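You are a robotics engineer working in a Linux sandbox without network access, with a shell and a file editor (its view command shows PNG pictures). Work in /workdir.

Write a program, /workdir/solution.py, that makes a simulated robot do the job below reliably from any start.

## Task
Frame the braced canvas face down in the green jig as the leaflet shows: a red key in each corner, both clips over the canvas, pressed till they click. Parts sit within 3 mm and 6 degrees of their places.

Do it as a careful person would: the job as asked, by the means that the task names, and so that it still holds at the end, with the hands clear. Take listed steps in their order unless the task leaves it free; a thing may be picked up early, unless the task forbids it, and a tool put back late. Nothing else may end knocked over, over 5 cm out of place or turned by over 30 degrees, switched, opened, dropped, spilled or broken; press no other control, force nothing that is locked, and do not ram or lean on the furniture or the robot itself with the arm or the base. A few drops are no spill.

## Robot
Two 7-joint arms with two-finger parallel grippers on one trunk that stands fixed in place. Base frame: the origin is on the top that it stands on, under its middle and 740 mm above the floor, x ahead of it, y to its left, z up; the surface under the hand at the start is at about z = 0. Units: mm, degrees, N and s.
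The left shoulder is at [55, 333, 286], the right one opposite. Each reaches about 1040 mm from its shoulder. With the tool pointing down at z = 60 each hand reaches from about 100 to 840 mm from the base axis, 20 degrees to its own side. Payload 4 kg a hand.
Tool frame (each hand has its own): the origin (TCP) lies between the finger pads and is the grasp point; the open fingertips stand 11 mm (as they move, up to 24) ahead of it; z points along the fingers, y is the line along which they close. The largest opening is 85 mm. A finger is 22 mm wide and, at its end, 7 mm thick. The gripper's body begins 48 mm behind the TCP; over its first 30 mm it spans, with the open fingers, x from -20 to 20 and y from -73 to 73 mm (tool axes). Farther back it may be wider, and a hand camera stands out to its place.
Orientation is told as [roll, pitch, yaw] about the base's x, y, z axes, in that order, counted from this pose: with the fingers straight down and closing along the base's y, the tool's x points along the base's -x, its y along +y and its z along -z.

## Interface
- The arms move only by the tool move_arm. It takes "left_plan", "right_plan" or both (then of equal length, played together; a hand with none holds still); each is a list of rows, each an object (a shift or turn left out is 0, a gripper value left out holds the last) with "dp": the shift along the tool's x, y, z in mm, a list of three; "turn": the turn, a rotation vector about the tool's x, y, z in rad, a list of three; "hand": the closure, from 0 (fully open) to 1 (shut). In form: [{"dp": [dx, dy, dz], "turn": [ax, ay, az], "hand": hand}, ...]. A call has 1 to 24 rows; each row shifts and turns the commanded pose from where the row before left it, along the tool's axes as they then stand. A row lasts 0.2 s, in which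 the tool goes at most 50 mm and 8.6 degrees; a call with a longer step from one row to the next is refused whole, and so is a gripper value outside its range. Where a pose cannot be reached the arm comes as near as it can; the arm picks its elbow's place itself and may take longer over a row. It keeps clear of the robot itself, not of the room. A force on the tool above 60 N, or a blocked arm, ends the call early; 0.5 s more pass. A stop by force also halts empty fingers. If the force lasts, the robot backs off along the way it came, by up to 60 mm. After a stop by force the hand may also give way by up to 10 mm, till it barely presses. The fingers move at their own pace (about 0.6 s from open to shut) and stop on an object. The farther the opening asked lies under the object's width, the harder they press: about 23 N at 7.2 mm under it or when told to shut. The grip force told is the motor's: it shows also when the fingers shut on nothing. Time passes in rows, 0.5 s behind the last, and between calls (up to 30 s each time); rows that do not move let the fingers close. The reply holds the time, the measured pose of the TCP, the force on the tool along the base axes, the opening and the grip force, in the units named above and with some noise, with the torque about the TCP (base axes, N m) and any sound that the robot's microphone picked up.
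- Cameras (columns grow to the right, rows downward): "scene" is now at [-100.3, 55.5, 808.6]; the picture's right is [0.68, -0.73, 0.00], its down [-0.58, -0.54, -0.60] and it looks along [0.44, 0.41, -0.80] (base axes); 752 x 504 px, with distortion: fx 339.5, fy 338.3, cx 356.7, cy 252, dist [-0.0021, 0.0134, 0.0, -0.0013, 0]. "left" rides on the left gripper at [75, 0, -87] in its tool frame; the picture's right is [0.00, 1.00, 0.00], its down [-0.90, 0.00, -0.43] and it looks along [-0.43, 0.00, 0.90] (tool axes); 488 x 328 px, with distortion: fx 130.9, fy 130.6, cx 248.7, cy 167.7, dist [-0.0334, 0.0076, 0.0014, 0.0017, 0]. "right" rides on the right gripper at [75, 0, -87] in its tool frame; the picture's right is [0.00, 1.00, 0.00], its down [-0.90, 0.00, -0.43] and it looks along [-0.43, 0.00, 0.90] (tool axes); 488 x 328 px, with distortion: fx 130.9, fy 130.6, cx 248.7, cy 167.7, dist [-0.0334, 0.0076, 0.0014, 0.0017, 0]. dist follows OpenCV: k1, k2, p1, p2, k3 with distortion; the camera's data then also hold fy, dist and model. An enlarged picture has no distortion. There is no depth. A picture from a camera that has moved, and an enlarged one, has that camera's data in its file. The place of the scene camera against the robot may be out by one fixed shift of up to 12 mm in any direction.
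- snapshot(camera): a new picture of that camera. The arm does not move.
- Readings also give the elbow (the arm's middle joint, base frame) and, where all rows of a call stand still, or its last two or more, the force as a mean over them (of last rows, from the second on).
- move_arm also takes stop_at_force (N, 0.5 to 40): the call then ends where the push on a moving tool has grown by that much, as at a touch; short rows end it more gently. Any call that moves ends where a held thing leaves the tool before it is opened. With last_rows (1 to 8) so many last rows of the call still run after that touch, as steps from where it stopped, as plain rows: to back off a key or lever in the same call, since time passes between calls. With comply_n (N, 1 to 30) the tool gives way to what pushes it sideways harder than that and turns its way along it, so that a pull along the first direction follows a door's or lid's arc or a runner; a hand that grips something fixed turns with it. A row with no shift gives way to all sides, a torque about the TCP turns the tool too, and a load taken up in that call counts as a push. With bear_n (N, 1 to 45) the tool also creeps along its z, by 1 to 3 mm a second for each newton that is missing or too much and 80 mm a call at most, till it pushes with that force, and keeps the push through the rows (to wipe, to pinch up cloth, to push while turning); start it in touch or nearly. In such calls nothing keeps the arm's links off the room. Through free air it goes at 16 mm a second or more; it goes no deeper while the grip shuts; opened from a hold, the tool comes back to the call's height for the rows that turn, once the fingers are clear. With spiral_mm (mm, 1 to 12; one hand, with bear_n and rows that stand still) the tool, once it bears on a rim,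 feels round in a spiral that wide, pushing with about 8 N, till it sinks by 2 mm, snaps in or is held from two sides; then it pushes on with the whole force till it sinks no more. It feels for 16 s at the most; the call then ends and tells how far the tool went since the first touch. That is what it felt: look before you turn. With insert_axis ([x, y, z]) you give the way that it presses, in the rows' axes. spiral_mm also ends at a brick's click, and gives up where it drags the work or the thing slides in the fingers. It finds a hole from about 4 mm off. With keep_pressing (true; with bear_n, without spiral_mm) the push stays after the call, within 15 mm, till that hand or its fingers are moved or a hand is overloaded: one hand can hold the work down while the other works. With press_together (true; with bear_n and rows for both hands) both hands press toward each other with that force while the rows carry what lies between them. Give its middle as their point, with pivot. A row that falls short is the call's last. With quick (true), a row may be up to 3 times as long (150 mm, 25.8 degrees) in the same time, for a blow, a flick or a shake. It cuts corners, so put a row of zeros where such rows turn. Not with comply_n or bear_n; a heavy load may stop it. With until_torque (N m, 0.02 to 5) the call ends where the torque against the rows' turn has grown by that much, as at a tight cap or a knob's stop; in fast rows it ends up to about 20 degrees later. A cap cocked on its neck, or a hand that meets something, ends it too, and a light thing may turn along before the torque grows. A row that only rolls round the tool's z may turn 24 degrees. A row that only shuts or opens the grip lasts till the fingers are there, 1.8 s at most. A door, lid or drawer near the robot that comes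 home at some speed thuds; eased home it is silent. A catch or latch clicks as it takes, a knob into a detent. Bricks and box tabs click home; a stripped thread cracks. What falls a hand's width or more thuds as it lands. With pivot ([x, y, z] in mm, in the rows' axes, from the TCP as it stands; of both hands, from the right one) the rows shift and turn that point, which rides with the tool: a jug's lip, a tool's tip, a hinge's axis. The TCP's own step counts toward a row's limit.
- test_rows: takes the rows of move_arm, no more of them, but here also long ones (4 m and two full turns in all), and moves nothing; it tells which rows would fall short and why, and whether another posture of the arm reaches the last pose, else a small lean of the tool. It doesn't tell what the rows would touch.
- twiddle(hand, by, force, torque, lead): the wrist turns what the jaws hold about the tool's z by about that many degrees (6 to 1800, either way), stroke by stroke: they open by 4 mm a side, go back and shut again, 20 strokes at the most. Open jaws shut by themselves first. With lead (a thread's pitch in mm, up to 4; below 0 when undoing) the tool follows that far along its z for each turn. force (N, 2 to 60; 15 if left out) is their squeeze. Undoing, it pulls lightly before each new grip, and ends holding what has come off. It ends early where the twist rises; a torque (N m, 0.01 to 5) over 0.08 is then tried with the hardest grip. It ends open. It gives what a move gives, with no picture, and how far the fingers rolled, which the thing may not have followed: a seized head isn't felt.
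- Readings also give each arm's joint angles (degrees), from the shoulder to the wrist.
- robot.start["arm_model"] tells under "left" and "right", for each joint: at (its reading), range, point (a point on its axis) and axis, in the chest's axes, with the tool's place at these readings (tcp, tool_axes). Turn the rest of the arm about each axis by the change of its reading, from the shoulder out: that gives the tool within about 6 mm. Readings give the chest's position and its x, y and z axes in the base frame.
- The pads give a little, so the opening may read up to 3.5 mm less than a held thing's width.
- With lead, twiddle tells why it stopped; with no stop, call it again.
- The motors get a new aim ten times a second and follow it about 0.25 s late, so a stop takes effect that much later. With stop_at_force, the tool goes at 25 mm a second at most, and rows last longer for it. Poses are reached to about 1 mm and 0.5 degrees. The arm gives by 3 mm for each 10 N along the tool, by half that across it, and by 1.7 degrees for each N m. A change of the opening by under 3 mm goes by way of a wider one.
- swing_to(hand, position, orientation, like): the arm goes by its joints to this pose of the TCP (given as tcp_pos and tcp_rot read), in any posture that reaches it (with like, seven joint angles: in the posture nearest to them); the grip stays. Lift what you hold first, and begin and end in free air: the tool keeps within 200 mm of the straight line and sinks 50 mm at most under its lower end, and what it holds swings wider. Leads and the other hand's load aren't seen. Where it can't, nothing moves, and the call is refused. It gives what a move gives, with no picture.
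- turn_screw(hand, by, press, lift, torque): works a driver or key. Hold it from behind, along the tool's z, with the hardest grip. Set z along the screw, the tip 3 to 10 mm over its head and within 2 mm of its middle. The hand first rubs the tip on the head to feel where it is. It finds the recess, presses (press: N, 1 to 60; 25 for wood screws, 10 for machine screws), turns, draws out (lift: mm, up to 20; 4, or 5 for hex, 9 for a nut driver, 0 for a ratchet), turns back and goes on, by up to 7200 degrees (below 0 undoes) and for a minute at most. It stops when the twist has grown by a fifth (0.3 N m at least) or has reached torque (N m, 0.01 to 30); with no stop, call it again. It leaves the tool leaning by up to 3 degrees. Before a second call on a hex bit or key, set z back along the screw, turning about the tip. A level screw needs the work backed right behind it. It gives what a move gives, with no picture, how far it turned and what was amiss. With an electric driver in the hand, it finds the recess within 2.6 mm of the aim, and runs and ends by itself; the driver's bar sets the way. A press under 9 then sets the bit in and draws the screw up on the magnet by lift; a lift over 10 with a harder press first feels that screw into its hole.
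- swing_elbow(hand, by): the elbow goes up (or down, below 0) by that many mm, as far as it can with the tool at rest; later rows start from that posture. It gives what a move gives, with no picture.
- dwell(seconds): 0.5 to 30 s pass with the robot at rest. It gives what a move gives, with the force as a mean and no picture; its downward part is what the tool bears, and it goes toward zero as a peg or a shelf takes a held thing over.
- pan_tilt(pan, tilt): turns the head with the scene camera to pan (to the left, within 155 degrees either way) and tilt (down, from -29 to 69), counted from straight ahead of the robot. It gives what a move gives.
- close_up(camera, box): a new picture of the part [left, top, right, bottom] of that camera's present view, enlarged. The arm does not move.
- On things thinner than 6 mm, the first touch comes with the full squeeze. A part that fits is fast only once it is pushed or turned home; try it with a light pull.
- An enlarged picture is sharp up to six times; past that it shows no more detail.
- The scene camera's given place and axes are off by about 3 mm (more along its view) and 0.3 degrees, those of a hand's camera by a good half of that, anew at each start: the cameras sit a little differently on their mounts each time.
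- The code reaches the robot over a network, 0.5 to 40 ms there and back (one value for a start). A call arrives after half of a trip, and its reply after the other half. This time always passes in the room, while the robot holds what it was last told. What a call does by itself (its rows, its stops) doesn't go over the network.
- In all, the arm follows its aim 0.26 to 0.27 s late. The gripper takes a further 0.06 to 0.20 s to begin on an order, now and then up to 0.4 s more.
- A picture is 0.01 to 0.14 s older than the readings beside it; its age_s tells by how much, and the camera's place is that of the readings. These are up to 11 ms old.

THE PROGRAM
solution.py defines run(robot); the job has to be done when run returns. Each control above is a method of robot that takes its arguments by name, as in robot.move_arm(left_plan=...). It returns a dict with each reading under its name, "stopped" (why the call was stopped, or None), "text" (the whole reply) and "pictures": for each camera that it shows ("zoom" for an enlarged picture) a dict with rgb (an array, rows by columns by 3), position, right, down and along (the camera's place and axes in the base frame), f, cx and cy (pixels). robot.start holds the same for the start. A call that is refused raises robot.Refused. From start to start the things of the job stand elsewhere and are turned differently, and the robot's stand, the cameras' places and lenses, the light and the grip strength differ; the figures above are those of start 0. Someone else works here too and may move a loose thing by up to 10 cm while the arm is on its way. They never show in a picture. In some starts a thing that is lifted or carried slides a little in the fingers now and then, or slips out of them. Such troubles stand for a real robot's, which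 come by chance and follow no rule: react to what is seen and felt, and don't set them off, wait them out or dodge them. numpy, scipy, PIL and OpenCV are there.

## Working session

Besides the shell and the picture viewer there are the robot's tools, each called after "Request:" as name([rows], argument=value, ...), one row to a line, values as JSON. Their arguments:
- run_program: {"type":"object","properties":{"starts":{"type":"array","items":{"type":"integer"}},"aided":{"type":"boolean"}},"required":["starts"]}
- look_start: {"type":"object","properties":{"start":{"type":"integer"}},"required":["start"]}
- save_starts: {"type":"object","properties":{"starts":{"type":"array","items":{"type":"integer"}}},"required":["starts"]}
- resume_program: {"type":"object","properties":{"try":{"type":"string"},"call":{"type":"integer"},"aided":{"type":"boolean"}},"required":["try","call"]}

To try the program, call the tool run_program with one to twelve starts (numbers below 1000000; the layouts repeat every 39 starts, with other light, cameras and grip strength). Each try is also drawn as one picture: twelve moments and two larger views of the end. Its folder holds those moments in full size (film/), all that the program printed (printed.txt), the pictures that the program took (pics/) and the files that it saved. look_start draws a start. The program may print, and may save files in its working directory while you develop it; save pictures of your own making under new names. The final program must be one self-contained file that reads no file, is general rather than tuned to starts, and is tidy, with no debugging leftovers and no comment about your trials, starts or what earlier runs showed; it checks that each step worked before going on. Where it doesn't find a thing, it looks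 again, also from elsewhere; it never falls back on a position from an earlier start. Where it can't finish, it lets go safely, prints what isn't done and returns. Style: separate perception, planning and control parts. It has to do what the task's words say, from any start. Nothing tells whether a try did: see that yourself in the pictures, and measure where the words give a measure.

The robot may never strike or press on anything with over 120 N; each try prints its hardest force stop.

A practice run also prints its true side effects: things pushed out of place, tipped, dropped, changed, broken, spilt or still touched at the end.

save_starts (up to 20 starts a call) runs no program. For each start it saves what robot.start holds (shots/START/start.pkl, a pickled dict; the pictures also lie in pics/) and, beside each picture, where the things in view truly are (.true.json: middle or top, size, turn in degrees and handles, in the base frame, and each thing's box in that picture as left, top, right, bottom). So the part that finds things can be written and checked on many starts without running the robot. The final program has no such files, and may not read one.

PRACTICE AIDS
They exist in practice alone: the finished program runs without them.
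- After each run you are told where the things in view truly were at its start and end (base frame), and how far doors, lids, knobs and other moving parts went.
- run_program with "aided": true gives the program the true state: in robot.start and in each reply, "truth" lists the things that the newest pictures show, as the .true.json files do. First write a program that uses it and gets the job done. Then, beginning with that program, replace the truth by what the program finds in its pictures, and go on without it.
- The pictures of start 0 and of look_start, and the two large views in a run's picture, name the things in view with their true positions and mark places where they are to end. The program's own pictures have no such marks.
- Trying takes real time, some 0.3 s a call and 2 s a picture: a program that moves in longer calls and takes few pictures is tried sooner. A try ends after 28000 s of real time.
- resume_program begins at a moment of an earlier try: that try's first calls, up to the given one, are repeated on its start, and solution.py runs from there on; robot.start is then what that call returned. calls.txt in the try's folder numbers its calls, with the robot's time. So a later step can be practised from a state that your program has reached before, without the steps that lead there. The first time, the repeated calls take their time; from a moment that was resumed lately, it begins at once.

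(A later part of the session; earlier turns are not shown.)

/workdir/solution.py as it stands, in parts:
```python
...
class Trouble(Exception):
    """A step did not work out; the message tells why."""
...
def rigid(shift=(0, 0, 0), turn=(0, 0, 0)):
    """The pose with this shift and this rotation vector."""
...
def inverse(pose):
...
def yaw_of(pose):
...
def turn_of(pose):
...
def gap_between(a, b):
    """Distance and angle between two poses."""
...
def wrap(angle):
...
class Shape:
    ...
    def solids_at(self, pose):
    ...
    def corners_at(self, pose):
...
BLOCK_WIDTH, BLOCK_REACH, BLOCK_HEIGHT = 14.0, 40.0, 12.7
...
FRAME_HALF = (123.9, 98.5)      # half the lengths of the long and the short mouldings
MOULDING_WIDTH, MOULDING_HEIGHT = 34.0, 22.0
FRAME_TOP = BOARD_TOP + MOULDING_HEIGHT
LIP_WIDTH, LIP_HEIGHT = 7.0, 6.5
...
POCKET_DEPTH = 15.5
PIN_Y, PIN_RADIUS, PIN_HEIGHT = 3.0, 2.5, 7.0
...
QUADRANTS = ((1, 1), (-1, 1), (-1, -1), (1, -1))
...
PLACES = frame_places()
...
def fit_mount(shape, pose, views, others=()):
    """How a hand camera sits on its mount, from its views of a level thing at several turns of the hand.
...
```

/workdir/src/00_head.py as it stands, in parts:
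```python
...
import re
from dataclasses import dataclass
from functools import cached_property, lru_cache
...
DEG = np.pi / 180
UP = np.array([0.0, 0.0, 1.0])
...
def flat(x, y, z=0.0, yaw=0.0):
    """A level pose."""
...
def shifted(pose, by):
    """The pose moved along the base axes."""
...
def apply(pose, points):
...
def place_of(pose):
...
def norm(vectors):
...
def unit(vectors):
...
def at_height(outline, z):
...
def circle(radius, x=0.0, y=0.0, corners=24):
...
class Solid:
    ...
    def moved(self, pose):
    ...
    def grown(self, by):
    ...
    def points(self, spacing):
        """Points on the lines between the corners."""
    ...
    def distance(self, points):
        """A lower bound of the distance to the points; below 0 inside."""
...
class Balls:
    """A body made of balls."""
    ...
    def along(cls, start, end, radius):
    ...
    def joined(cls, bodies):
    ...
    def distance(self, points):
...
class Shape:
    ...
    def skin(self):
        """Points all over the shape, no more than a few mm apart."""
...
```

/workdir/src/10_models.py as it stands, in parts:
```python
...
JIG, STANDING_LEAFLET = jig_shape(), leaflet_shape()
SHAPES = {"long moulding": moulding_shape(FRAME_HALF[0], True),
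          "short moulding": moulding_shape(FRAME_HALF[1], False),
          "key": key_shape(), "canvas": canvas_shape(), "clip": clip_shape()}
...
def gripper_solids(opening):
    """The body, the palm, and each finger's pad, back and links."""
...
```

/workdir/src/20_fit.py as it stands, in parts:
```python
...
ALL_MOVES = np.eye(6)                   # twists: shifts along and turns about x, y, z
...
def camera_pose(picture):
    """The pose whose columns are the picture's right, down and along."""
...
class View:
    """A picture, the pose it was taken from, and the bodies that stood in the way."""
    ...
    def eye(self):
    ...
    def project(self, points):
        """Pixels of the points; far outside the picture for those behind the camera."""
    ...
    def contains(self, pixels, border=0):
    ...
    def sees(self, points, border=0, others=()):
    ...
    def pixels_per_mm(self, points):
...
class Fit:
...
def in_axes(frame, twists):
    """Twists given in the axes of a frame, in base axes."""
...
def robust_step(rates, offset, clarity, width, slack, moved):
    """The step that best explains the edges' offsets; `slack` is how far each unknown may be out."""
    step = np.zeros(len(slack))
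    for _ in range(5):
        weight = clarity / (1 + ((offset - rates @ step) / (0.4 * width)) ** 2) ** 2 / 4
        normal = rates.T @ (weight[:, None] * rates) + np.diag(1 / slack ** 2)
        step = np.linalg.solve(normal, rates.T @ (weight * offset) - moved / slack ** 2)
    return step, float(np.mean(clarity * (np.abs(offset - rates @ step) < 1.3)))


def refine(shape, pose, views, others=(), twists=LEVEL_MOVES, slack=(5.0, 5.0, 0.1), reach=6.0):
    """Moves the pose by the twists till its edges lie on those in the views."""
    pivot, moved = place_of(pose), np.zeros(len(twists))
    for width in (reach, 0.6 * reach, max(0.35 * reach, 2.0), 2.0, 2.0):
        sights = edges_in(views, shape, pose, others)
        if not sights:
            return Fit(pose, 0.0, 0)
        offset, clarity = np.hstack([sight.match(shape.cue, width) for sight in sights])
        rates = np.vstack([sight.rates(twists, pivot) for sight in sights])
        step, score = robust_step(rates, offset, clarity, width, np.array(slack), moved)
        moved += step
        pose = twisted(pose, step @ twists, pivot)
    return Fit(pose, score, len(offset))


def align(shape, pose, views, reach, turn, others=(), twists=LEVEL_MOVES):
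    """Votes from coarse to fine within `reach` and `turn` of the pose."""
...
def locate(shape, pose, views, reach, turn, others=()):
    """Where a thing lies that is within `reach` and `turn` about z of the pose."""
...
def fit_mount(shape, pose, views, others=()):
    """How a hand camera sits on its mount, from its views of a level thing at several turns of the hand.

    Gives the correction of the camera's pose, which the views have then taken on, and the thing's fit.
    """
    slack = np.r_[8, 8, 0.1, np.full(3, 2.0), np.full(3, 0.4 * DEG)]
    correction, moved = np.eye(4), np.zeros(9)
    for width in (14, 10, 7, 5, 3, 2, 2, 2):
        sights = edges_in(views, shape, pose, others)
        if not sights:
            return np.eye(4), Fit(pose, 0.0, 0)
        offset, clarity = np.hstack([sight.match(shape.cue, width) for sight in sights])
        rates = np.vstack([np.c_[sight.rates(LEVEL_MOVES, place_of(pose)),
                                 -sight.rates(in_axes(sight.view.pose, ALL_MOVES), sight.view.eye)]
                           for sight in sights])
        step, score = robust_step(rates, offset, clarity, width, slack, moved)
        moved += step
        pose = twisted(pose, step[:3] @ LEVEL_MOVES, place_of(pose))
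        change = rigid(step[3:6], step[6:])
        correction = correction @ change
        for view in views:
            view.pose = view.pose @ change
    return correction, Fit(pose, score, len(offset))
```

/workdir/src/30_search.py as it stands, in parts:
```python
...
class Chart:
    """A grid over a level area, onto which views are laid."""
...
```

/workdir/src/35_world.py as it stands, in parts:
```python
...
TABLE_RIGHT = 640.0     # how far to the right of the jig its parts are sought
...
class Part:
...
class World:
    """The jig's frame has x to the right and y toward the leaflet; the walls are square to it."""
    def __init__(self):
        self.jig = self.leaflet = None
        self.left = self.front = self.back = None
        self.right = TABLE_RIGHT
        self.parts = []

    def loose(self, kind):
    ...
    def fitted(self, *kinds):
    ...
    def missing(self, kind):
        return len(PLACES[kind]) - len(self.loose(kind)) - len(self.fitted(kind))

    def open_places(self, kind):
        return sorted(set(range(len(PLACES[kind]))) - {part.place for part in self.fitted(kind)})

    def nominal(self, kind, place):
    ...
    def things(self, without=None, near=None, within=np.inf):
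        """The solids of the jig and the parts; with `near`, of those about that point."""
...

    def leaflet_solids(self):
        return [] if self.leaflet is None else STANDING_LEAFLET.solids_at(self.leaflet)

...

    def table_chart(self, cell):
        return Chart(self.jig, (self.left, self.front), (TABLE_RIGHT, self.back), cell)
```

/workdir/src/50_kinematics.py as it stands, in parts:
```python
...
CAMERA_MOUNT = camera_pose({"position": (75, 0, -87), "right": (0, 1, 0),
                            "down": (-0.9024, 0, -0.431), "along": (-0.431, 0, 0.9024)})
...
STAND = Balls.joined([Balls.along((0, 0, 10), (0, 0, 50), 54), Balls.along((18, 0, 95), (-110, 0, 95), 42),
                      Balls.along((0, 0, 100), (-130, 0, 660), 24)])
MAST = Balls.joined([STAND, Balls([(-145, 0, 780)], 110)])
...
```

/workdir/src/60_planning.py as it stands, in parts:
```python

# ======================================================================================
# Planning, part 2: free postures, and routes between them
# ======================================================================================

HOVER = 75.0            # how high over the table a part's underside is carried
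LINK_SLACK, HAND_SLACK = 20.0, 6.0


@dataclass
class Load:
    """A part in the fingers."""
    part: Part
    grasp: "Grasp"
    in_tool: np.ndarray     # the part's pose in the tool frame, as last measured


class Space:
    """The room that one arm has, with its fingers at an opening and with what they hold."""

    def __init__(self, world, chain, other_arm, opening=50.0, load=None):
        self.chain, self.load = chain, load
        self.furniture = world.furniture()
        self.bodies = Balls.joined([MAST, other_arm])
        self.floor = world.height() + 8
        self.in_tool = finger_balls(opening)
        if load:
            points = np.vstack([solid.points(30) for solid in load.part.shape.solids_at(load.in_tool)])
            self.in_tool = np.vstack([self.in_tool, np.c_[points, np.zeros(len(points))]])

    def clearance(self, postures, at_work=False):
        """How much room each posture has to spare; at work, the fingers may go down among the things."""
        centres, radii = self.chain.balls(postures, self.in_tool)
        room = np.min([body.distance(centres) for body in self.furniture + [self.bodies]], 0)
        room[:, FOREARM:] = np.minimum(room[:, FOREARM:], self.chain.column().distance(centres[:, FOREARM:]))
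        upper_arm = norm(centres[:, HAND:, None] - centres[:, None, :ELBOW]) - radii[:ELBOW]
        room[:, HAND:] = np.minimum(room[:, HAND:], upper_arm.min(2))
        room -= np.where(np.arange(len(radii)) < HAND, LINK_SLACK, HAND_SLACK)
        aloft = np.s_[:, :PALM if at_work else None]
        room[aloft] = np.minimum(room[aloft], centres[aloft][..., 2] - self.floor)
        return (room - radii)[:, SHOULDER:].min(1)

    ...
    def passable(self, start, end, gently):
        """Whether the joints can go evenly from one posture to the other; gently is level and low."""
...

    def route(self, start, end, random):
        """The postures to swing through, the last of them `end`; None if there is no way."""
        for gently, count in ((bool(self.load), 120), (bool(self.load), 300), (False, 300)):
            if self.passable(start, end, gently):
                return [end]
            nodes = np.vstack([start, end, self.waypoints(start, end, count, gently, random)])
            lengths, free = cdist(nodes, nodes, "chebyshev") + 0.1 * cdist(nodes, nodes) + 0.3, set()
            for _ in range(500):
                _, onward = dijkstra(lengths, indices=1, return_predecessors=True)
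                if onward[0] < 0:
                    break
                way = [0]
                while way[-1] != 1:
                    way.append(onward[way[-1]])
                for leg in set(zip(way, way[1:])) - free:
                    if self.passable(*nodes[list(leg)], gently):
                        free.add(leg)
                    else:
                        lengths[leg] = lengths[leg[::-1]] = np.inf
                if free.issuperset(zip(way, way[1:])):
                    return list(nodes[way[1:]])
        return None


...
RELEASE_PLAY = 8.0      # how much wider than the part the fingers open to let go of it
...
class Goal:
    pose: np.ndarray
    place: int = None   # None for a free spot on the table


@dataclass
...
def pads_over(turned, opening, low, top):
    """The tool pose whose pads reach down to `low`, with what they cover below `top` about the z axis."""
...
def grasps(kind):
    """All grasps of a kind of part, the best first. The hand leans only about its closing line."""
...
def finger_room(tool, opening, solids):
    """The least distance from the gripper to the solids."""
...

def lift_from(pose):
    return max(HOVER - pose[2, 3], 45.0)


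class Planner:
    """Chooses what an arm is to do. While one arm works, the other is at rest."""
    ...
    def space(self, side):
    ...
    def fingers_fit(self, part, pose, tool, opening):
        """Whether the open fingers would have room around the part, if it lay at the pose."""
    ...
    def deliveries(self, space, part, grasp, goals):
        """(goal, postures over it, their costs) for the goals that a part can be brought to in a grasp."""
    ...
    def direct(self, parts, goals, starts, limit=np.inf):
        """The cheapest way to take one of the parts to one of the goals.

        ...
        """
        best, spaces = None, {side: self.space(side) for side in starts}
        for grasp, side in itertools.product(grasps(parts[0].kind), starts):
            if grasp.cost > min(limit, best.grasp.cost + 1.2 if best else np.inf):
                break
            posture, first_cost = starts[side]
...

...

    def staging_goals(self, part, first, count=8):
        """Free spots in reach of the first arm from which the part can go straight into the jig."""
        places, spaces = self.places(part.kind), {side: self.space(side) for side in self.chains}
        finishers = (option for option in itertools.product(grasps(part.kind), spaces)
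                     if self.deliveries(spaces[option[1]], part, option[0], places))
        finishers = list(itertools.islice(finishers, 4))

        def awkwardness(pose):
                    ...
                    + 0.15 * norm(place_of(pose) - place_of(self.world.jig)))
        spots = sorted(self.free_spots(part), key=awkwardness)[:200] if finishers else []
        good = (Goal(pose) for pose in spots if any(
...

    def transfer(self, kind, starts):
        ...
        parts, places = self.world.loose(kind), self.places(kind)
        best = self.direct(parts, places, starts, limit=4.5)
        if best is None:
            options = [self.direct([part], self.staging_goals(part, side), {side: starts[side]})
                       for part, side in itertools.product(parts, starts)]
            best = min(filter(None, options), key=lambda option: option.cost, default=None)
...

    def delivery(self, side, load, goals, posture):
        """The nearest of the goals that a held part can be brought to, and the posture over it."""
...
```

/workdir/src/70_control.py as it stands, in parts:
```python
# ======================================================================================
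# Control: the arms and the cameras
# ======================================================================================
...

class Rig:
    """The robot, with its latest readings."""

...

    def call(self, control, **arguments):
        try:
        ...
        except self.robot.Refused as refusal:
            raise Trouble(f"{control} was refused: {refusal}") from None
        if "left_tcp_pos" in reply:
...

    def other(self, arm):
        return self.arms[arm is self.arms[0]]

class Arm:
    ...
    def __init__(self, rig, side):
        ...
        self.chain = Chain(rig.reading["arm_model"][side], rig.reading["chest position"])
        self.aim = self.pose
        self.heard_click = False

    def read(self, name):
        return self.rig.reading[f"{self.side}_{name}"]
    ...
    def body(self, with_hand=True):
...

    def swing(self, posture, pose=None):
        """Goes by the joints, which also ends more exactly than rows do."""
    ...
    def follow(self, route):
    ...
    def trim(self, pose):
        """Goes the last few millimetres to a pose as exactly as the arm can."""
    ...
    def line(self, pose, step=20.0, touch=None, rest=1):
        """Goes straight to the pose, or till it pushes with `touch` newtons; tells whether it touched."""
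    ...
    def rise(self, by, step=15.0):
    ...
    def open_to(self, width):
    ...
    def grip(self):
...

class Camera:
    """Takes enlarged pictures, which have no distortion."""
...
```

```bash
cd /workdir; python3 - <<'EOF'
def sub(f,a,b):
    s=open(f).read(); assert a in s,(f,a); open(f,'w').write(s.replace(a,b))
sub('src/20_fit.py','''    pose: np.ndarray
    score: float        # the share of the edges in sight that were found where the model has them
    count: int          # how many edge points were in sight
''','''    """A thing's pose, its edge points that were in sight, and how clearly each was found there."""
    pose: np.ndarray
    points: np.ndarray = field(default_factory=lambda: np.zeros((0, 3)))
    found: np.ndarray = field(default_factory=lambda: np.zeros(0))

    @property
    def score(self):
        return self.found.sum() / (len(self.found) + 3)

    def details(self, shape):
        """The fits of the shape's details, each by itself."""
        near = [norm(self.points - apply(self.pose, point)) < radius for point, radius in shape.details]
        return [Fit(self.pose, self.points[chosen], self.found[chosen]) for chosen in near]
''')
sub('src/00_head.py','import dataclass','import dataclass, field')
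sub('src/20_fit.py','return step, float(np.mean(clarity * (np.abs(offset - rates @ step) < 1.3)))','return step, clarity * (np.abs(offset - rates @ step) < 1.3)')
sub('src/20_fit.py','''            return Fit(pose, 0.0, 0)
''','''            return Fit(pose)
''')
sub('src/20_fit.py','step, score = robust_step','step, found = robust_step')
sub('src/20_fit.py','return Fit(pose, score, len(offset))','return Fit(pose, np.vstack([sight.points for sight in sights]), found)')
sub('src/20_fit.py','np.eye(4), Fit(pose, 0.0, 0)','np.eye(4), Fit(pose)')
sub('src/20_fit.py','correction, Fit(pose, score, len(offset))','correction, Fit(pose, np.vstack([sight.points for sight in sights]), found)')
sub('src/60_planning.py','''        best = self.direct(parts, places, starts, limit=4.5)
        if best is None:
            options = [self.direct([part], self.staging_goals(part, side), {side: starts[side]})
''','''        finishers = self.finishers(parts[0], places)
        if not finishers:
            return None
        best = self.direct(parts, places, starts, limit=max(4.0, finishers[-1][0].cost + 0.1))
        if best is None:
            options = [self.direct([part], self.staging_goals(part, side, finishers), {side: starts[side]})
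''')
sub('src/60_planning.py','''    def staging_goals(self, part, first, count=8):
        """Free spots in reach of the first arm from which the part can go straight into the jig."""
        places, spaces = self.places(part.kind), {side: self.space(side) for side in self.chains}
        finishers = (option for option in itertools.product(grasps(part.kind), spaces)
                     if self.deliveries(spaces[option[1]], part, option[0].tool, places))
        finishers = list(itertools.islice(finishers, 4))
'''.replace('option[0].tool','option[0]'),'''    def finishers(self, part, places, count=4):
        """The best (grasp, side) in which a part can be set into one of the places."""
        spaces = {side: self.space(side) for side in self.chains}
        return list(itertools.islice(((grasp, side) for grasp, side in itertools.product(grasps(part.kind), spaces)
                                      if self.deliveries(spaces[side], part, grasp, places)), count))

    def staging_goals(self, part, first, finishers, count=8):
        """Free spots in reach of the first arm at which the part can be taken in a finishing grasp."""
        spaces = {side: self.space(side) for side in self.chains}
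''')
sub('src/60_planning.py','[:200] if finishers else []','[:200]')
sub('src/60_planning.py','''        best, spaces = None, {side: self.space(side) for side in starts}
        for grasp, side in itertools.product(grasps(parts[0].kind), starts):''','''        best, spaces = None, {side: self.space(side) for side in starts}
        for grasp, side in itertools.product(grasps(parts[0].kind), starts) if goals else ():''')
sub('src/70_control.py','''        self.aim = self.pose
        self.heard_click = False
''','''        self.aim = self.pose
        self.load = None
        self.heard_click = False
''')
s=open('src/70_control.py').read()
a=s.index('class Camera:')
open('src/70_control.py','w').write(s[:a].rstrip()+'\n')
open('src/75_eyes.py','w').write('''

# ======================================================================================
# Control, part 2: the cameras
# ======================================================================================

SCAN_DETAIL = 1.0       # pixels per mm when searching


class Camera:
    """Takes enlarged pictures, which have no distortion."""

    def __init__(self, rig, world, name):
        self.rig, self.world, self.name = rig, world, name
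        self.lens = rig.robot.start["pictures"][name]
        self.size = np.array(np.shape(self.lens["rgb"])[1::-1])
        self.correction = np.eye(4)

    def outlook(self):
        """What the camera would show now, without taking a picture."""
        return View(self.lens, self.pose(), self.robot_in_view() + self.world.leaflet_solids())

    def zoom(self, centre=(0, 0), times=1.0):
        half = (self.size - 0.02) / (2 * np.clip(times, 1, 6))
        centre = np.clip(centre, half + 0.005, self.size - half - 0.005)
        reply = self.rig.call("close_up", camera=self.name, box=np.r_[centre - half, centre + half].tolist())
        picture = reply["pictures"]["zoom"]
        self.note(camera_pose(picture))
        return View(picture, self.pose(), self.outlook().occluders)

    def look(self, spots):
        """Pictures, as large as can be, of those of the round spots (point, radius) that are in sight."""
        outlook, views = self.outlook(), []
        for point, radius in spots:
            ring = at_height(circle(radius, corners=12), 0)
            core = point + 0.6 * ring
            if outlook.sees(core, 3).mean() > 0.3 and not any(view.contains(view.project(core)).all() for view in views):
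                pixels = outlook.project(point + ring)
                views.append(self.zoom((pixels.min(0) + pixels.max(0)) / 2, (self.size / np.ptp(pixels, axis=0)).min()))
        return views

    def look_at(self, shape, pose, margin=0.0):
        return self.look([(apply(pose, point), radius + margin) for point, radius in shape.details])

    def scan(self, points):
        """Pictures that cover those of the points which the camera sees well, and which points these are."""
        outlook, views = self.outlook(), []
        pixels, times = outlook.project(points), SCAN_DETAIL / outlook.pixels_per_mm(points)
        seen = outlook.sees(points, 4) & (times < 6) & (unit(outlook.eye - points)[:, 2] > 0.5)
        pending = np.flatnonzero(seen)
        while len(pending):
            reach = 0.46 * self.size / np.maximum(times[pending], 1)[:, None]
            first = pixels[pending[np.argmax(norm(pixels[pending] - pixels[pending].mean(0)))]]
            centres = np.all(np.abs(pixels[pending] - first) <= reach, 1)
            inside = np.all(np.abs(pixels[pending[centres], None] - pixels[pending]) <= reach[centres, None], 2)
            best = inside.sum(1).argmax()
            if inside[best].sum() > 5:
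                views.append(self.zoom(pixels[pending[centres][best]], times[pending[centres][best]]))
            else:
                seen[pending[inside[best]]] = False
            pending = pending[~inside[best]]
        return views, seen


class HeadCamera(Camera):
    PAN_AXIS = np.array([-160.0, 0.0])

    def __init__(self, rig, world):
        super().__init__(rig, world, "scene")
        self.told = camera_pose(self.lens)

    def pose(self):
        return self.correction @ self.told

    def note(self, told):
        self.told = told

    def robot_in_view(self):
        return [Balls.joined([arm.body() for arm in self.rig.arms] + [STAND])]

    def turn(self, pan, tilt):
        """Turns the head, and gives its whole view from there."""
        self.rig.call("pan_tilt", pan=float(np.clip(pan, -150, 150)), tilt=float(np.clip(tilt, 20, 68.5)))
        return self.zoom()

    def face(self, point):
        x, y = point[:2] - self.PAN_AXIS
        return self.turn(np.arctan2(y, x) / DEG, np.arctan2(self.told[2, 3] - point[2], np.hypot(x, y) - 70) / DEG)


class HandCamera(Camera):
    def __init__(self, rig, world, arm):
        super().__init__(rig, world, arm.side)
        self.arm = arm
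        self.offsets = []               # of the place that pictures tell from the one the readings give
        self.told = None
        self.calibrated = False

    def pose(self):
        if self.told and self.told[0] is self.rig.reading:
            return shifted(self.told[1], -np.median(self.offsets, 0)) @ self.correction
        return self.arm.pose @ CAMERA_MOUNT @ self.correction

    def note(self, told):
        if not self.told or self.told[0] is not self.rig.reading:
            self.offsets.append(place_of(told) - place_of(self.arm.pose @ CAMERA_MOUNT))
        self.told = self.rig.reading, told

    def robot_in_view(self):
        pose, load = self.arm.pose, self.arm.load
        solids = [solid.grown(1.0).moved(pose) for solid in gripper_solids(round(self.arm.opening))]
        return solids + [Balls.joined([self.arm.body(False), self.rig.other(self.arm).body(), MAST])]
''')
sub('src/70_control.py','# Control: the arms and the cameras','# Control, part 1: the arms')
EOF
cat > src/40_recognition.py <<'EOF'


# ======================================================================================
# Perception, part 4: finding the room and the parts in pictures
# ======================================================================================

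GOOD_FIT = 0.55     # the share of its edges that a thing has to show where they should be


def find_jig(view):
    """The jig in a wide view of the head camera, its y axis pointing away from the robot."""
    chart = Chart(np.eye(4), (-100, -700), (900, 900), 4)
    fit = max((locate(JIG, pose, [view], 10, 4 * DEG) for _, pose in chart.matches(JIG, [view], 2)),
              key=lambda fit: fit.score)
    if fit.score < GOOD_FIT or len(fit.points) < 30:
        return None
    return fit.pose if fit.pose[:3, 1] @ place_of(fit.pose) > 0 else fit.pose @ flat(0, 0, 0, np.pi)


def find_leaflet(jig, view):
    """The leaflet, which stands behind the jig."""
    fit = locate(STANDING_LEAFLET, jig @ flat(0, 190), [view], 160, 20 * DEG)
    return fit.pose if fit.score > GOOD_FIT else None


def find_border(jig, views, heading, nearest, farthest, along):
    """How far from the jig, in a direction, the table ends at a wall or an edge; None if that is not in sight."""
    chart = Chart(jig @ flat(0, 0, 0, heading - np.pi / 2), (along[0], nearest), (along[1], farthest), 4)
    edges = chart.edges(views, "any", 0, 1.0)
    seen = edges != 0
    strength = (-edges.real * seen).sum(1) / (seen.sum(1) + 20)
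    return nearest + 4 * int(strength.argmax()) if strength.max() > 0.15 else None


def candidates(world, kind, views):
    """Poses on the table, the likeliest first, where the views suggest a part that is not known yet."""
    shape = SHAPES[kind]
    matches = world.table_chart(3 if shape.radius > 50 else 1.5).matches(shape, views, 40)
    poses = [pose for score, pose in matches if score > 0.28]
    return [pose for pose in poses if world.has_room(shape, pose)]


def recognise(kind, pose, views, others=(), reach=8.0):
    """The fit of a part near the pose, if the views show each of its details and its colour."""
    shape = SHAPES[kind]
    if not views:
        return None
    fit = locate(shape, pose, views, reach, min(30 * DEG, reach / shape.radius), others)
    whole = min(detail.score for detail in fit.details(shape)) > GOOD_FIT
    return fit if whole and has_colour(kind, fit.pose, views) else None


def colour_at(points, views):
    colours = np.vstack([np.zeros((0, 3))] + [view.colours(points)[view.sees(points)] for view in views])
    return np.median(colours, 0) + 4 if len(colours) else None


def has_colour(kind, pose, views):
    """Whether a small part is of its colour, judged against the table around it."""
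    shape = SHAPES[kind]
    if shape.cue == "any":
        return True
    top = colour_at(apply(pose, at_height(circle(2.5, corners=8), shape.skin[:, 2].max())), views)
    table = colour_at(apply(pose, at_height(circle(shape.radius + 12, corners=16), 0)), views)
    if top is None or table is None:
        return False
    r, g, b = top / table
    return r > 1.3 * g if shape.cue == "red" else r < 1.2 * g and g < 1.0


def fit_in_hand(load, tool, views):
    """Where a held part is. It may have slid along the pads and turned about the closing line."""
    shape, pose = load.part.shape, tool @ load.in_tool
    twists = in_axes(tool, ALL_MOVES[[0, 2, 4, 1, 3, 5]])
    spin = 0.3 if load.part.kind == "clip" else 0.01
    slack = (3.0, 2.0, 0.05, 0.4, 0.01, spin)
    fit = refine(shape, pose, views, twists=twists, slack=slack, reach=9)
    if fit.score < 0.75:
        pose = align(shape, pose, views, 10, 14 * DEG, twists=twists[:3])
        other = refine(shape, pose, views, twists=twists, slack=slack)
        fit = other if other.score > fit.score + 0.08 else fit
    return fit
EOF
python3 - <<'EOF'
def sub(f,a,b):
    s=open(f).read(); assert a in s,(f,a); open(f,'w').write(s.replace(a,b))
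sub('src/35_world.py','''    def leaflet_solids(self):''','''    def has_room(self, shape, pose):
        """Whether a part could lie at the pose, given where the other things are."""
        core = apply(pose, shape.skin * [0.7, 0.5, 0] + 3 * UP)
        return all(body.distance(core).min() > 0 for body in self.things() + self.leaflet_solids())

    def leaflet_solids(self):''')
sub('src/35_world.py','''    def table_chart(self, cell):''','''    def table_points(self, spacing=20.0):
        x, y = np.meshgrid(np.arange(self.left + spacing, TABLE_RIGHT, spacing),
                           np.arange(self.front + spacing, self.back, spacing))
        return apply(self.jig, np.c_[x.ravel(), y.ravel(), np.zeros(x.size)])

    def move_all(self, change):
        """Moves what was seen so far by a level change of pose."""
        self.jig, self.leaflet = change @ self.jig, change @ self.leaflet
        for part in self.parts:
            part.pose = change @ part.pose

    def table_chart(self, cell):''')
EOF
```

```text
(no output)
```

```bash
cd /workdir; python3 - <<'EOF'
def sub(f,a,b):
    s=open(f).read(); assert a in s,(f,a); open(f,'w').write(s.replace(a,b))
sub('src/40_recognition.py','''    fit = locate(shape, pose, views, reach, min(30 * DEG, reach / shape.radius), others)
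    whole = min(detail.score for detail in fit.details(shape)) > GOOD_FIT
''','''    fit = locate(shape, pose, views, reach, shape.period / 2 if shape.radius < SMALL else reach / shape.radius, others)
    details = [detail for detail in fit.details(shape) if whole or len(detail.points) > 25]
    whole = min((detail.score for detail in details), default=0) > GOOD_FIT
''')
sub('src/40_recognition.py','''def recognise(kind, pose, views, others=(), reach=8.0):
    """The fit of a part near the pose, if the views show each of its details and its colour."""''','''def recognise(kind, pose, views, others=(), reach=8.0, whole=True):
    """The fit of a part near the pose, if the views show its colour and its details (all, or those in sight)."""''')
sub('src/40_recognition.py','3 if shape.radius > 50 else 1.5','1.5 if shape.radius < SMALL else 3')
sub('src/40_recognition.py','should be\n','should be\nSMALL = 50.0        # the radius below which a part has to be seen enlarged to be sure of it\n')
EOF
cat > src/77_mover.py <<'EOF'


# ======================================================================================
# Control, part 3: getting about, and keeping track of the table
# ======================================================================================

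class Mover:
    """Takes one arm at a time where it is wanted, with the other one out of the way."""

    def __init__(self, rig, world):
        self.rig, self.world = rig, world
        self.planner = Planner(world, {arm.side: arm.chain for arm in rig.arms})
        self.resting = set()

    def starts(self):
        return {arm.side: (arm.posture, 1.0 if arm in self.resting else 0.0) for arm in self.rig.arms}

    def travel(self, arm, posture):
        self.resting.discard(arm)
        for tries_left in (2, 1, 0):
            space = Space(self.world, arm.chain, self.rig.other(arm).body(), arm.opening, arm.load)
            route = space.route(arm.posture, posture, self.planner.random, detour=tries_left < 2)
            if route is None:
                raise Trouble(f"the {arm.side} arm finds no free way")
            try:
                return arm.follow(route)
            except Refusal:
                if not tries_left:
                    raise

    def rest(self, arm):
        if arm not in self.resting:
            self.travel(arm, self.planner.rest(arm.side))
            self.resting.add(arm)

    def go(self, arm, posture):
        self.rest(self.rig.other(arm))
        self.travel(arm, posture)

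    def go_to_see(self, point, distance):
        """Brings the handier arm's camera before a point; gives that arm, or None if neither gets there."""
        options = [(first_cost + cost, side, lookout) for side, (posture, first_cost) in self.starts().items()
                   for cost, lookout, _ in self.planner.lookouts(side, point, distance, posture)[:1]]
        if not options:
            return None
        _, side, posture = min(options, key=lambda option: option[0])
        self.go(self.rig.arm(side), posture)
        return self.rig.arm(side)


class Watcher:
    """Finds and measures things, and keeps the world up to date."""

    def __init__(self, rig, world, mover):
        self.rig, self.world, self.mover = rig, world, mover
        self.head = HeadCamera(rig, world)
        self.cameras = {arm: HandCamera(rig, world, arm) for arm in rig.arms}

    def survey_room(self):
        """Finds the jig, the leaflet and the borders of the table before any arm moves."""
        world, view = self.world, self.head.zoom()
        for pan in (0, 35, -35, None):
            world.jig = find_jig(view)
            if world.jig is not None or pan is None:
                break
            view = self.head.turn(pan, 55)
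        if world.jig is None:
            raise Trouble("the jig is not in sight")
        world.leaflet = find_leaflet(world.jig, view)
        if world.leaflet is None:
            view = self.head.face(apply(world.jig, (0, 200, 0)))
            world.leaflet = find_leaflet(world.jig, view)
        if world.leaflet is None:
            raise Trouble("the leaflet is not in sight, so the arms cannot keep clear of it")
        view.occluders += world.leaflet_solids()
        for name, heading, nearest, farthest, along in BORDERS:
            distance = find_border(world.jig, [view], heading, nearest, farthest, along)
            if distance is None:
                other = self.head.face(apply(world.jig @ flat(0, 0, 0, heading), (nearest, 0, 0)))
                distance = find_border(world.jig, [view, other], heading, nearest, farthest, along) or nearest
            setattr(world, name, distance if name == "back" else -distance)

    def calibrate(self, arm):
        """Finds how a hand's camera sits on its mount by looking at the jig from three sides."""
        world, camera = self.world, self.cameras[arm]
        points = [apply(world.jig, np.multiply(point, (0.6, 0.6, 1))) for point, _ in JIG.details]
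        point = min(points, key=lambda point: abs(norm(point[:2] - arm.chain.shoulder[:2]) - 470))
        others = [solid for part in world.parts for solid in part.solids()]
        views, yaws, pose = [], [], world.jig
        for _ in range(3):
            lookouts = [(posture, yaw) for _, posture, yaw in self.mover.planner.lookouts(arm.side, point, 205, arm.posture)
                        if all(abs(wrap(yaw - used)) > 80 * DEG for used in yaws)]
            if not lookouts:
                break
            self.mover.go(arm, lookouts[0][0])
            yaws.append(lookouts[0][1])
            if not views:
                pose = locate(JIG, pose, [camera.zoom(camera.size / 2, 1.6)], 28, 3 * DEG, others).pose
            views += camera.look_at(JIG, pose)
        correction, fit = fit_mount(JIG, pose, views, others)
        if len(yaws) < 2 or fit.score < GOOD_FIT:
            raise Trouble(f"the {arm.side} hand's camera does not make out the jig")
        camera.correction = camera.correction @ correction
        if not any(camera.calibrated for camera in self.cameras.values()):
            change = fit.pose @ inverse(world.jig)
            world.move_all(change)
            self.head.correction = change
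        camera.calibrated = True

    def identify(self, camera, views, ruled_out):
        """Adds the missing parts that the views suggest and that a closer look bears out."""
        world = self.world
        for kind, shape in sorted(SHAPES.items(), key=lambda item: -item[1].radius):
            looks = 0
            for pose in candidates(world, kind, views) if world.missing(kind) else ():
                if not world.missing(kind) or looks > 5:
                    break
                if not world.has_room(shape, pose) or any(
                        name == kind and gap_between(pose, old)[0] < 10 for name, old in ruled_out):
                    continue
                others = world.things(near=place_of(pose), within=shape.radius + 40)
                if not suggests(kind, pose, views, others):
                    continue
                fit = recognise(kind, pose, views, others) if shape.radius > SMALL else None
                if fit is None:
                    close = camera.look_at(shape, pose, 10)
                    fit = recognise(kind, pose, close, others)
                    if fit is None and close:
                        looks += 1
                        ruled_out += [(kind, pose)] if shape.radius < SMALL else []
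                if fit and world.has_room(shape, fit.pose):
                    world.parts.append(Part(kind, fit.pose))

    def search(self, points, with_hands=True):
        """Looks over these points of the table, from the head and then from the hands, till no part is missing."""
        world, views, ruled_out = self.world, [], []
        points = points[[world.is_open(point) for point in points]]

        def sweep(camera):
            nonlocal points
            new_views, seen = camera.scan(points)
            points = points[~seen]
            if new_views:
                views.extend(new_views)
                self.identify(camera, views, ruled_out)
            return world.complete()

        for arm in self.rig.arms:
            self.mover.rest(arm)
        outside = points
        for _ in range(3):
            if len(outside) > 5:
                view = self.head.face(world.thickest(outside, 500))
                outside = outside[~view.contains(view.project(outside), 4)]
                if sweep(self.head):
                    return True
        self.calibrate_one()
        for _ in range(10):
            if len(points) < 3:
                break
            target = world.thickest(points, 110)
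            arm = self.mover.go_to_see(target, 320)
            if arm and sweep(self.cameras[arm]):
                return True
            points = points[norm(points - target) > 35]
        return False

    def calibrate_one(self):
        """The first hand's camera to be calibrated also tells where the jig is exactly."""
        if not any(camera.calibrated for camera in self.cameras.values()):
            self.calibrate(min(self.rig.arms, key=lambda arm: abs(norm(self.world.jig[:2, 3] - arm.chain.shoulder[:2]) - 430)))

    def find_missing(self, near=None):
        """Searches about the place where a part was lost, then the whole table."""
        world, points = self.world, self.world.table_points()
        if near is None or not self.search(points[norm(points[:, :2] - near[:2]) < 260]):
            self.search(points)
        if world.complete():
            world.right = min(TABLE_RIGHT, 130 + max(apply(inverse(world.jig), part.shape.corners_at(part.pose))[:, 0].max()
                                                     for part in world.parts + [Part("canvas", world.jig @ flat(300, 0))]))

    def measure(self, arm, part):
        """Measures a part from where the hand is; tells whether it is still there."""
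        camera, reach = self.cameras[arm], 16.0 if part.rough else 6.0
        others = self.world.things(part, place_of(part.pose), part.shape.radius + 40)
        fit = recognise(part.kind, part.pose, camera.look_at(part.shape, part.pose, reach - 6), others, reach, whole=False)
        if fit:
            part.pose, part.rough = fit.pose, False
        return fit is not None

    def measure_load(self, arm):
        load = arm.load
        pose = arm.pose @ load.in_tool
        views = self.cameras[arm].look_at(load.part.shape, pose)
        fit = fit_in_hand(load, arm.pose, views) if views else Fit(pose)
        if fit.score > GOOD_FIT:
            load.in_tool = inverse(arm.pose) @ fit.pose
        return fit.score > GOOD_FIT

    def measure_frame(self, arm, corners=QUADRANTS):
        """Measures the mouldings in the jig at some corners; gives the pictures."""
        world, camera = self.world, self.cameras[arm]
        spots = [(apply(world.jig, (sx * (FRAME_HALF[0] - 20), sy * (FRAME_HALF[1] - 20), FRAME_TOP)), 40) for sx, sy in corners]
        views = camera.look(spots)
        held = arm.load.part.shape.solids_at(arm.pose @ arm.load.in_tool) if arm.load else []
        for part in world.fitted("long moulding", "short moulding"):
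            fit = refine(part.shape, part.pose, views, world.things(part) + held, slack=(1.0, 1.0, 0.002))
            if fit.score > GOOD_FIT and max(len(detail.points) for detail in fit.details(part.shape)) > 25:
                part.pose = fit.pose
        return views
EOF
cat > src/80_job.py <<'EOF'


# ======================================================================================
# The job
# ======================================================================================

RIM = {"long moulding": BLOCK_HEIGHT, "short moulding": MOULDING_HEIGHT, "key": POCKET_DEPTH,
       "canvas": MOULDING_HEIGHT - LIP_HEIGHT, "clip": PIN_HEIGHT}      # how deep a part goes into its place
TOLERANCE = (2.5, 4 * DEG)
MOST_SETBACKS = 20


class Job:
    def __init__(self, robot):
        self.rig, self.world = Rig(robot), World()
        self.mover = Mover(self.rig, self.world)
        self.planner = self.mover.planner
        self.watcher = Watcher(self.rig, self.world, self.mover)
        self.lost_at = None

    def run(self):
        self.watcher.survey_room()
        setbacks = 0
        while setbacks < MOST_SETBACKS:
            try:
                if self.step():
                    break
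            except Trouble as trouble:
                setbacks += 1
                print(f"Setback: {trouble}")
                self.recover()
        for arm in self.rig.arms:
            self.mover.rest(arm)

    def due(self):
        """The kind of part that the leaflet asks for next."""
        return next((kind for kind in PLACES if self.world.open_places(kind)), None)

    def step(self):
        """Does the next thing; tells whether the frame is finished."""
        for arm in self.rig.arms:
            if arm.load:
                return self.deliver(arm)
        if not self.world.complete():
            self.watcher.find_missing(self.lost_at)
            self.watcher.calibrate_one()
            self.lost_at = None
        if self.due() is None:
            return True
        if not self.world.loose(self.due()):
            raise Trouble(f"no loose {self.due()} is to be seen")
        self.fetch(self.due())

    def recover(self):
        for arm in self.rig.arms:
            if arm.load and not arm.holds():
                self.lost_at, arm.load = place_of(arm.pose), None
            if arm.pose[2, 3] < HOVER + 15:
                arm.aim = arm.pose
                arm.rise(HOVER + 25 - arm.pose[2, 3])

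    def lose(self, part, why):
        self.world.parts.remove(part)
        self.lost_at = place_of(part.pose)
        raise Trouble(f"a {part.kind} {why}")

    def fetch(self, kind):
        """Takes up a part, unless a look from above it calls for a new plan."""
        transfer = self.planner.transfer(kind, self.mover.starts())
        if transfer is None:
            raise Trouble(f"no {kind} can be brought to its place")
        arm, part, grasp = self.rig.arm(transfer.side), transfer.part, transfer.grasp
        if not self.watcher.cameras[arm].calibrated:
            return self.watcher.calibrate(arm)
        self.mover.go(arm, transfer.posture)
        arm.open_to(grasp.opening)
        planned = part.pose
        for other in self.world.parts:
            if other is not part and other.rough and finger_room(planned @ grasp.tool, grasp.opening, other.solids()) < 15:
                self.watcher.measure(arm, other)
        if not self.watcher.measure(arm, part):
            self.lose(part, "is not where it was seen")
        distance, angle = gap_between(planned, part.pose)
        if distance < 20 and angle < 12 * DEG and self.planner.fingers_fit(part, part.pose, grasp.tool, grasp.opening):
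            self.pick(arm, part, grasp, transfer.goal)
        else:
            part.setbacks += 0.05

    def pick(self, arm, part, grasp, goal):
        tool = part.pose @ grasp.tool
        arm.line(shifted(tool, 35 * UP), rest=0)
        if arm.line(tool, step=5, touch=8, rest=2):
            part.rough, part.setbacks = True, part.setbacks + 1
            raise Trouble(f"the fingers came down on something beside a {part.kind}")
        width = arm.grip()
        if not -4 < width - grasp.width < 2:
            arm.open_to(grasp.opening)
            part.rough, part.setbacks = True, part.setbacks + 1
            raise Trouble(f"the fingers closed to {width:.0f} mm on a {part.kind}")
        self.world.parts.remove(part)
        self.world.held = part
        arm.load = Load(part, grasp, held_pose(part, grasp, arm.pose), goal)
        arm.rise(lift_from(part.pose))

    def deliver(self, arm):
        load = arm.load
        kind = load.part.kind
        choice = self.planner.delivery(arm.side, load, [load.goal], arm.posture)
        if choice is None:
            raise Trouble(f"the {kind} cannot be brought to its place")
        goal, posture = choice
        self.mover.go(arm, posture)
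        if goal.place is None:
            self.set_down(arm, goal.pose)
        else:
            self.fit_in(arm, goal)

    def lower(self, arm, pose, touch=5.0, beyond=2.0):
        """Lowers the held part toward a pose till it bears; gives how far above the pose it stays."""
        arm.line(arm.tool_for(shifted(pose, -beyond * UP)), step=1.6, touch=touch, rest=2)
        return (arm.pose @ arm.load.in_tool)[2, 3] - pose[2, 3]

    def poise(self, arm, pose):
        """Brings the held part exactly to a pose in free air."""
        arm.line(arm.tool_for(shifted(pose, 3 * UP)), step=15)
        arm.trim(arm.tool_for(pose))

    def let_go(self, arm, pose, place=None):
        load = arm.load
        arm.open_to(load.grasp.width + RELEASE_PLAY)
        load.part.pose, load.part.place, load.part.rough = pose, place, place is None
        self.world.parts.append(load.part)
        arm.load = self.world.held = None

    def set_down(self, arm, pose):
        self.watcher.measure_load(arm)
        arm.line(arm.tool_for(shifted(pose, 8 * UP)), step=5, touch=5)
        self.lower(arm, pose)
        self.let_go(arm, pose)
        arm.rise(lift_from(pose))

    def seat_for(self, arm, goal):
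        """The place of the held part, after a fresh look at the part and at the mouldings that it goes onto."""
        kind = arm.load.part.kind
        self.watcher.measure_load(arm)
        if kind in ("key", "clip"):
            x, y, _ = place_of(PLACES[kind][goal.place])
            self.watcher.measure_frame(arm, [(sx, sy) for sx, sy in QUADRANTS if sx * x >= -1 and sy * y > 0])
        seat = self.world.seat(kind, goal.place)
        return seat @ flat(0, 0, 0, np.pi * round(yaw_of(inverse(seat) @ goal.pose) / np.pi))

    def fit_in(self, arm, goal):
        part, hover = arm.load.part, arm.aim
        seat = self.seat_for(arm, goal)
        inserts = {"long moulding": self.insert_long, "short moulding": self.insert_short, "key": self.insert_key,
                   "canvas": self.insert_canvas, "clip": self.insert_clip}
        if not inserts[part.kind](arm, seat):
            arm.rise(hover[2, 3] - arm.aim[2, 3])
            raise Trouble(f"a {part.kind} did not go into its place")
        self.let_go(arm, seat, goal.place)
        if part.kind == "key":
            self.press_key(arm, part)
        arm.rise(hover[2, 3] - arm.aim[2, 3])
        self.check(arm, part)

    def insert_long(self, arm, seat):
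        seat = seat @ flat(0, -0.3)
        self.poise(arm, shifted(seat, (BLOCK_HEIGHT + 2) * UP))
        return self.lower(arm, seat) < 2

    def insert_short(self, arm, seat):
        """Comes in from outside just over the jig's blocks, so that the mitres find each other."""
        over = shifted(seat, (BLOCK_HEIGHT + 2.5) * UP)
        self.poise(arm, shifted(seat @ flat(0, -5), (MOULDING_HEIGHT + 2) * UP))
        if self.lower(arm, over @ flat(0, -5), beyond=0) > 3:
            return False
        arm.trim(arm.tool_for(over @ flat(0, -0.3)))
        return self.lower(arm, seat @ flat(0, -0.3)) < 2

    def insert_key(self, arm, seat):
        """The fingers take a key into its pocket only as far as they stand back from its foot."""
        self.poise(arm, shifted(seat, (POCKET_DEPTH + 1.5) * UP))
        return self.lower(arm, shifted(seat, (POCKET_DEPTH - 5) * UP), beyond=1.5) < 2

    def press_key(self, arm, key):
        turned = rigid(turn=turn_of(arm.aim))
        tool = shifted(pads_over(turned, 0, 0, 0.5), np.r_[key.pose[:2, 3], FRAME_TOP])
        arm.rise(16)
        arm.grip()
        arm.line(shifted(tool, 13 * UP), rest=0)
        arm.line(shifted(tool, -2 * UP), step=2.5, touch=8, rest=2)
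        return arm.pose[2, 3] - tool[2, 3] < 2

    def insert_canvas(self, arm, seat):
        self.poise(arm, shifted(seat, (MOULDING_HEIGHT - LIP_HEIGHT + 1.5) * UP))
        return self.lower(arm, seat) < 2

    def insert_clip(self, arm, seat):
        self.poise(arm, shifted(seat, (PIN_HEIGHT + 1.5) * UP))
        arm.heard_click = False
        self.lower(arm, seat, touch=10, beyond=4)
        return arm.heard_click

    def check(self, arm, part):
        if not self.watcher.measure(arm, part):
            self.lose(part, "is not in its place")
        distance, angle = gap_between(part.pose, self.world.nominal(part.kind, part.place))
        angle = abs(wrap(angle * 2 * np.pi / part.shape.period)) * part.shape.period / (2 * np.pi)
        if distance > TOLERANCE[0] or angle > TOLERANCE[1]:
            part.place = None
            raise Trouble(f"a {part.kind} sits {distance:.1f} mm and {angle / DEG:.1f} degrees off its place")
        if part.kind == "key" and not self.world.open_places("key"):
            self.watcher.measure_frame(arm)


def run(robot):
    Job(robot).run()
EOF
python3 - <<'EOF'
def sub(f,a,b):
    s=open(f).read(); assert a in s,(f,a); open(f,'w').write(s.replace(a,b))
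sub('src/70_control.py','''class Rig:''','''class Refusal(Trouble):
    """The robot would not do a move."""


class Rig:''')
sub('src/70_control.py','raise Trouble(f"{control} was','raise Refusal(f"{control} was')
sub('src/70_control.py','''    def other(self, arm):''','''    def arm(self, side):
        return next(arm for arm in self.arms if arm.side == side)

    def other(self, arm):''')
sub('src/70_control.py','''    def swing(self, posture''','''    def holds(self):
        return self.opening > self.load.grasp.width - 6

    def tool_for(self, pose):
        """The tool pose that gives the held part this pose."""
        return pose @ inverse(self.load.in_tool)

    def swing(self, posture''')
sub('src/60_planning.py','''as last measured
''','''as last measured
    goal: "Goal"
''')
sub('src/60_planning.py','def route(self, start, end, random):','def route(self, start, end, random, detour=False):')
sub('src/60_planning.py','if self.passable(start, end, gently):\n                return [end]','if not detour and self.passable(start, end, gently):\n                return [end]')
sub('src/60_planning.py','''            for _ in range(500):
''','''            lengths[0, 1] = lengths[1, 0] = np.inf
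            for _ in range(500):
''')
sub('src/60_planning.py','''def lift_from(pose):''','''def held_pose(part, grasp, tool):
    """A part's pose in the tool frame once the pads have squared it up and centred it."""
    x, _, z = apply(inverse(tool), place_of(part.pose))
    pose = inverse(grasp.tool)
    pose[[0, 2], 3] = x, z
    return pose


def lift_from(pose):''')
sub('src/35_world.py','''        self.parts = []
''','''        self.parts = []         # those that lie somewhere
        self.held = None
''')
sub('src/35_world.py','''- len(self.fitted(kind))
''','''- len(self.fitted(kind))

    def complete(self):
        return not any(self.missing(kind) for kind in PLACES)
''')
sub('src/35_world.py','''    def move_all(self''','''    def is_open(self, point):
        return all(solid.distance(point + 5 * UP) > 0 for solid in self.leaflet_solids())

    def thickest(self, points, radius):
        """The middle of the largest crowd among the points; those near the jig count most."""
        weights = np.exp(-norm((apply(inverse(self.jig), points) - (0, -60, 0)) / (550, 240, 1)) ** 2)
        crowd = cdist(points[::3], points) < radius
        chosen = crowd[np.argmax(crowd @ weights)]
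        return np.average(points[chosen], 0, weights[chosen])

    def move_all(self''')
sub('src/40_recognition.py','''def recognise(''','''def suggests(kind, pose, views, others):
    """Whether the views make a closer look at a candidate worth while."""
    return has_colour(kind, pose, views) and refine(SHAPES[kind], pose, views, others, reach=4).score > 0.45


def recognise(''')
sub('src/40_recognition.py','''def find_jig(''','''# The table's borders: direction from the jig, the stretch in which each is sought, and how far along it.
BORDERS = (("left", np.pi, 480, 800, (-350, 300)), ("back", np.pi / 2, 380, 600, (-580, 800)),
           ("front", -np.pi / 2, 200, 700, (-600, 600)))


def find_jig(''')
EOF
cat > tools/debug.py <<'EOF'

# ---------------- development wrapper (never part of the final program) ----------------
import pickle, time as _time, traceback
np.set_printoptions(suppress=True,precision=1,linewidth=200)
LOG=[]; _T0=_time.time(); _JOB=[None]; _TAG=['']
def _p(*a): print('[%5.0f|%4d]'%(_JOB[0].rig.reading['time'],_N[0]),*a)
_N=[0]
def _xy(P): return '(%.1f %.1f %.1f|%.1f)'%(P[0,3],P[1,3],P[2,3],yaw_of(P)/DEG)
def _d(P): return '(%.1f %.1f %.1f|%.1f %.1f %.1f)'%(*P[:3,3],*(turn_of(P)/DEG))
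def _wrap(cls,name,after=None,before=None):
    f=getattr(cls,name) if cls else globals()[name]
    def g(*a,**k):
        s=before(*a,**k) if before else None
        r=f(*a,**k)
        if after: after(r,s,*a,**k)
        return r
    if cls: setattr(cls,name,g)
    else: globals()[name]=g
def _call(r,s,rig,control,**k):
    _N[0]+=1
    if r.get('stopped') and 'as much as was asked' not in r['stopped']: _p('STOPPED',control,r['stopped'])
    m=re.search(r'heard:.*',r.get('text',''))
    if m: _p('   ',m.group(0))
_wrap(Rig,'call',_call)
def _zoom(v,s,cam,*a,**k):
    occ=[('B',o.centres,np.array(o.radii)) if isinstance(o,Balls) else ('S',o.corners,o.planes) for o in v.occluders]
    arm=getattr(cam,'arm',None); v.idx=len(LOG)
    LOG.append(dict(png=cv2.imencode('.png',v.rgb)[1],f=v.focal,c=v.centre,pose=v.pose,occ=occ,cam=cam.name,n=_N[0],tool=arm.pose if arm else None,
        parts=[(p.kind,p.pose,p.place) for p in cam.world.parts],jig=cam.world.jig,leaflet=cam.world.leaflet,load=(arm.load.part.kind,arm.load.in_tool) if arm and arm.load else None))
_wrap(Camera,'zoom',_zoom)
def _ix(views): return [v.idx for v in views] if len(views)<5 else '%d..%d'%(views[0].idx,views[-1].idx)
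_wrap(Watcher,'survey_room',lambda r,s,w:_p('room',_xy(w.world.jig),'leaf',_xy(w.world.leaflet),w.world.left,w.world.back,w.world.front))
_wrap(None,'fit_mount',lambda r,s,sh,P,views,o:_p('mount',_d(r[0]),'score %.2f'%r[1].score,'jig',_xy(r[1].pose),_ix(views)))
_last=[None]
_wrap(None,'locate',lambda r,s,*a,**k:_last.__setitem__(0,r))
def _rec(r,s,kind,pose,views,*a,**k):
    if views:
        f=_last[0]; _p('  rec',kind,'OK' if r else 'NO',_xy(f.pose),'d',_xy(inverse(pose)@f.pose),' '.join('%.2f/%d'%(d.score,len(d.points)) for d in f.details(SHAPES[kind])),_ix(views))
_wrap(None,'recognise',_rec)
_wrap(None,'fit_in_hand',lambda r,s,load,tool,views:_p('  inhand %.2f/%d'%(r.score,len(r.points)),'in tool axes',_d(rigid(apply(inverse(tool),place_of(r.pose))-place_of(load.in_tool),turn_of(inverse(tool)@r.pose@inverse(load.in_tool)))),_ix(views)))
_wrap(Planner,'transfer',lambda r,s,pl,kind,st:_p('PLAN',kind,r and '%s %s -> %s %s lean %.0f gc %.1f open %.0f cost %.1f'%(r.side,_xy(r.part.pose),r.goal.place,_xy(r.goal.pose),np.degrees(np.arccos(-r.grasp.tool[2,2])),r.grasp.cost,r.grasp.opening,r.cost),'%.1fs'%(_time.process_time()-s)),lambda *a:_time.process_time())
_wrap(Arm,'grip',lambda r,s,arm:arm.opening>3 and _p('  grip %.1f F %.0f'%(r,arm.read('grasp_force')),'err',place_of(arm.pose)-place_of(arm.aim)))
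def _low(r,s,job,arm,pose,*a,**k): _p('  lower left %.1f'%r,'part-seat',_d(inverse(pose)@arm.pose@arm.load.in_tool),'F',np.array(arm.read('contact_force')))
_wrap(Job,'lower',_low)
_wrap(Arm,'trim',lambda r,s,arm,pose:_p('  trim',_d(inverse(pose)@arm.pose)))
_wrap(Job,'press_key',lambda r,s,job,arm,key:_p('  press',r,'z %.1f'%arm.pose[2,3],'F',np.array(arm.read('contact_force'))))
def _frame(r,s,w,*a,**k): _p('  frame',' '.join(_xy(inverse(w.world.nominal(p.kind,p.place))@p.pose) for p in w.world.fitted('long moulding','short moulding')),_ix(r))
_wrap(Watcher,'measure_frame',_frame)
_wrap(Job,'check',lambda r,s,job,arm,part:_p('FITTED',part.kind,part.place,_xy(inverse(job.world.nominal(part.kind,part.place))@part.pose)))
_wrap(Watcher,'find_missing',lambda r,s,w,*a:(_p('FOUND',len(w.world.parts),'right',w.world.right),_SURVEY.append(dict(jig=w.world.jig,leaflet=w.world.leaflet,b=(w.world.left,w.world.back,w.world.front,w.world.right),parts=[(p.kind,p.pose) for p in w.world.parts]))))
_SURVEY=[]
_wrap(Mover,'go_to_see',lambda r,s,m,pt,d:_p('see',pt,r and r.side))
_wrap(Space,'route',lambda r,s,*a,**k:(r is None or len(r)>2 or _time.process_time()-s>2) and _p('  route',r and len(r),'%.1fs'%(_time.process_time()-s)),lambda *a,**k:_time.process_time())
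class _Stop(Exception): pass
_STOP=globals().get('STOP_AFTER')
def run(robot):
    job=_JOB[0]=Job(robot)
    if _STOP=='survey':
        def fetch(kind): raise _Stop()
        job.fetch=fetch
    try: job.run()
    except _Stop: pass
    except Exception: print(traceback.format_exc())
    _p('END real %.0f cpu %.0f pics %d'%(_time.time()-_T0,_time.process_time(),len(LOG)))
    pickle.dump(dict(log=LOG,survey=_SURVEY,final=[(p.kind,p.pose,p.place) for p in job.world.parts],jig=job.world.jig),open('log.pkl','wb'))
EOF
cat > tools/build.sh <<'EOF'
#!/bin/bash
# usage: build.sh [final | "python prelude"]
cd /workdir
if [ "$1" = final ]; then cat src/*.py > solution.py; else (cat src/*.py; echo "$1"; cat tools/debug.py) > solution.py; fi
python3 -c "import ast;ast.parse(open('solution.py').read())" && python3 -m pyflakes solution.py 2>/dev/null | head
EOF
chmod +x tools/build.sh; tools/build.sh "STOP_AFTER='survey'"; python3 -c "exec(open('solution.py').read())"
```

```text
(no output)
```

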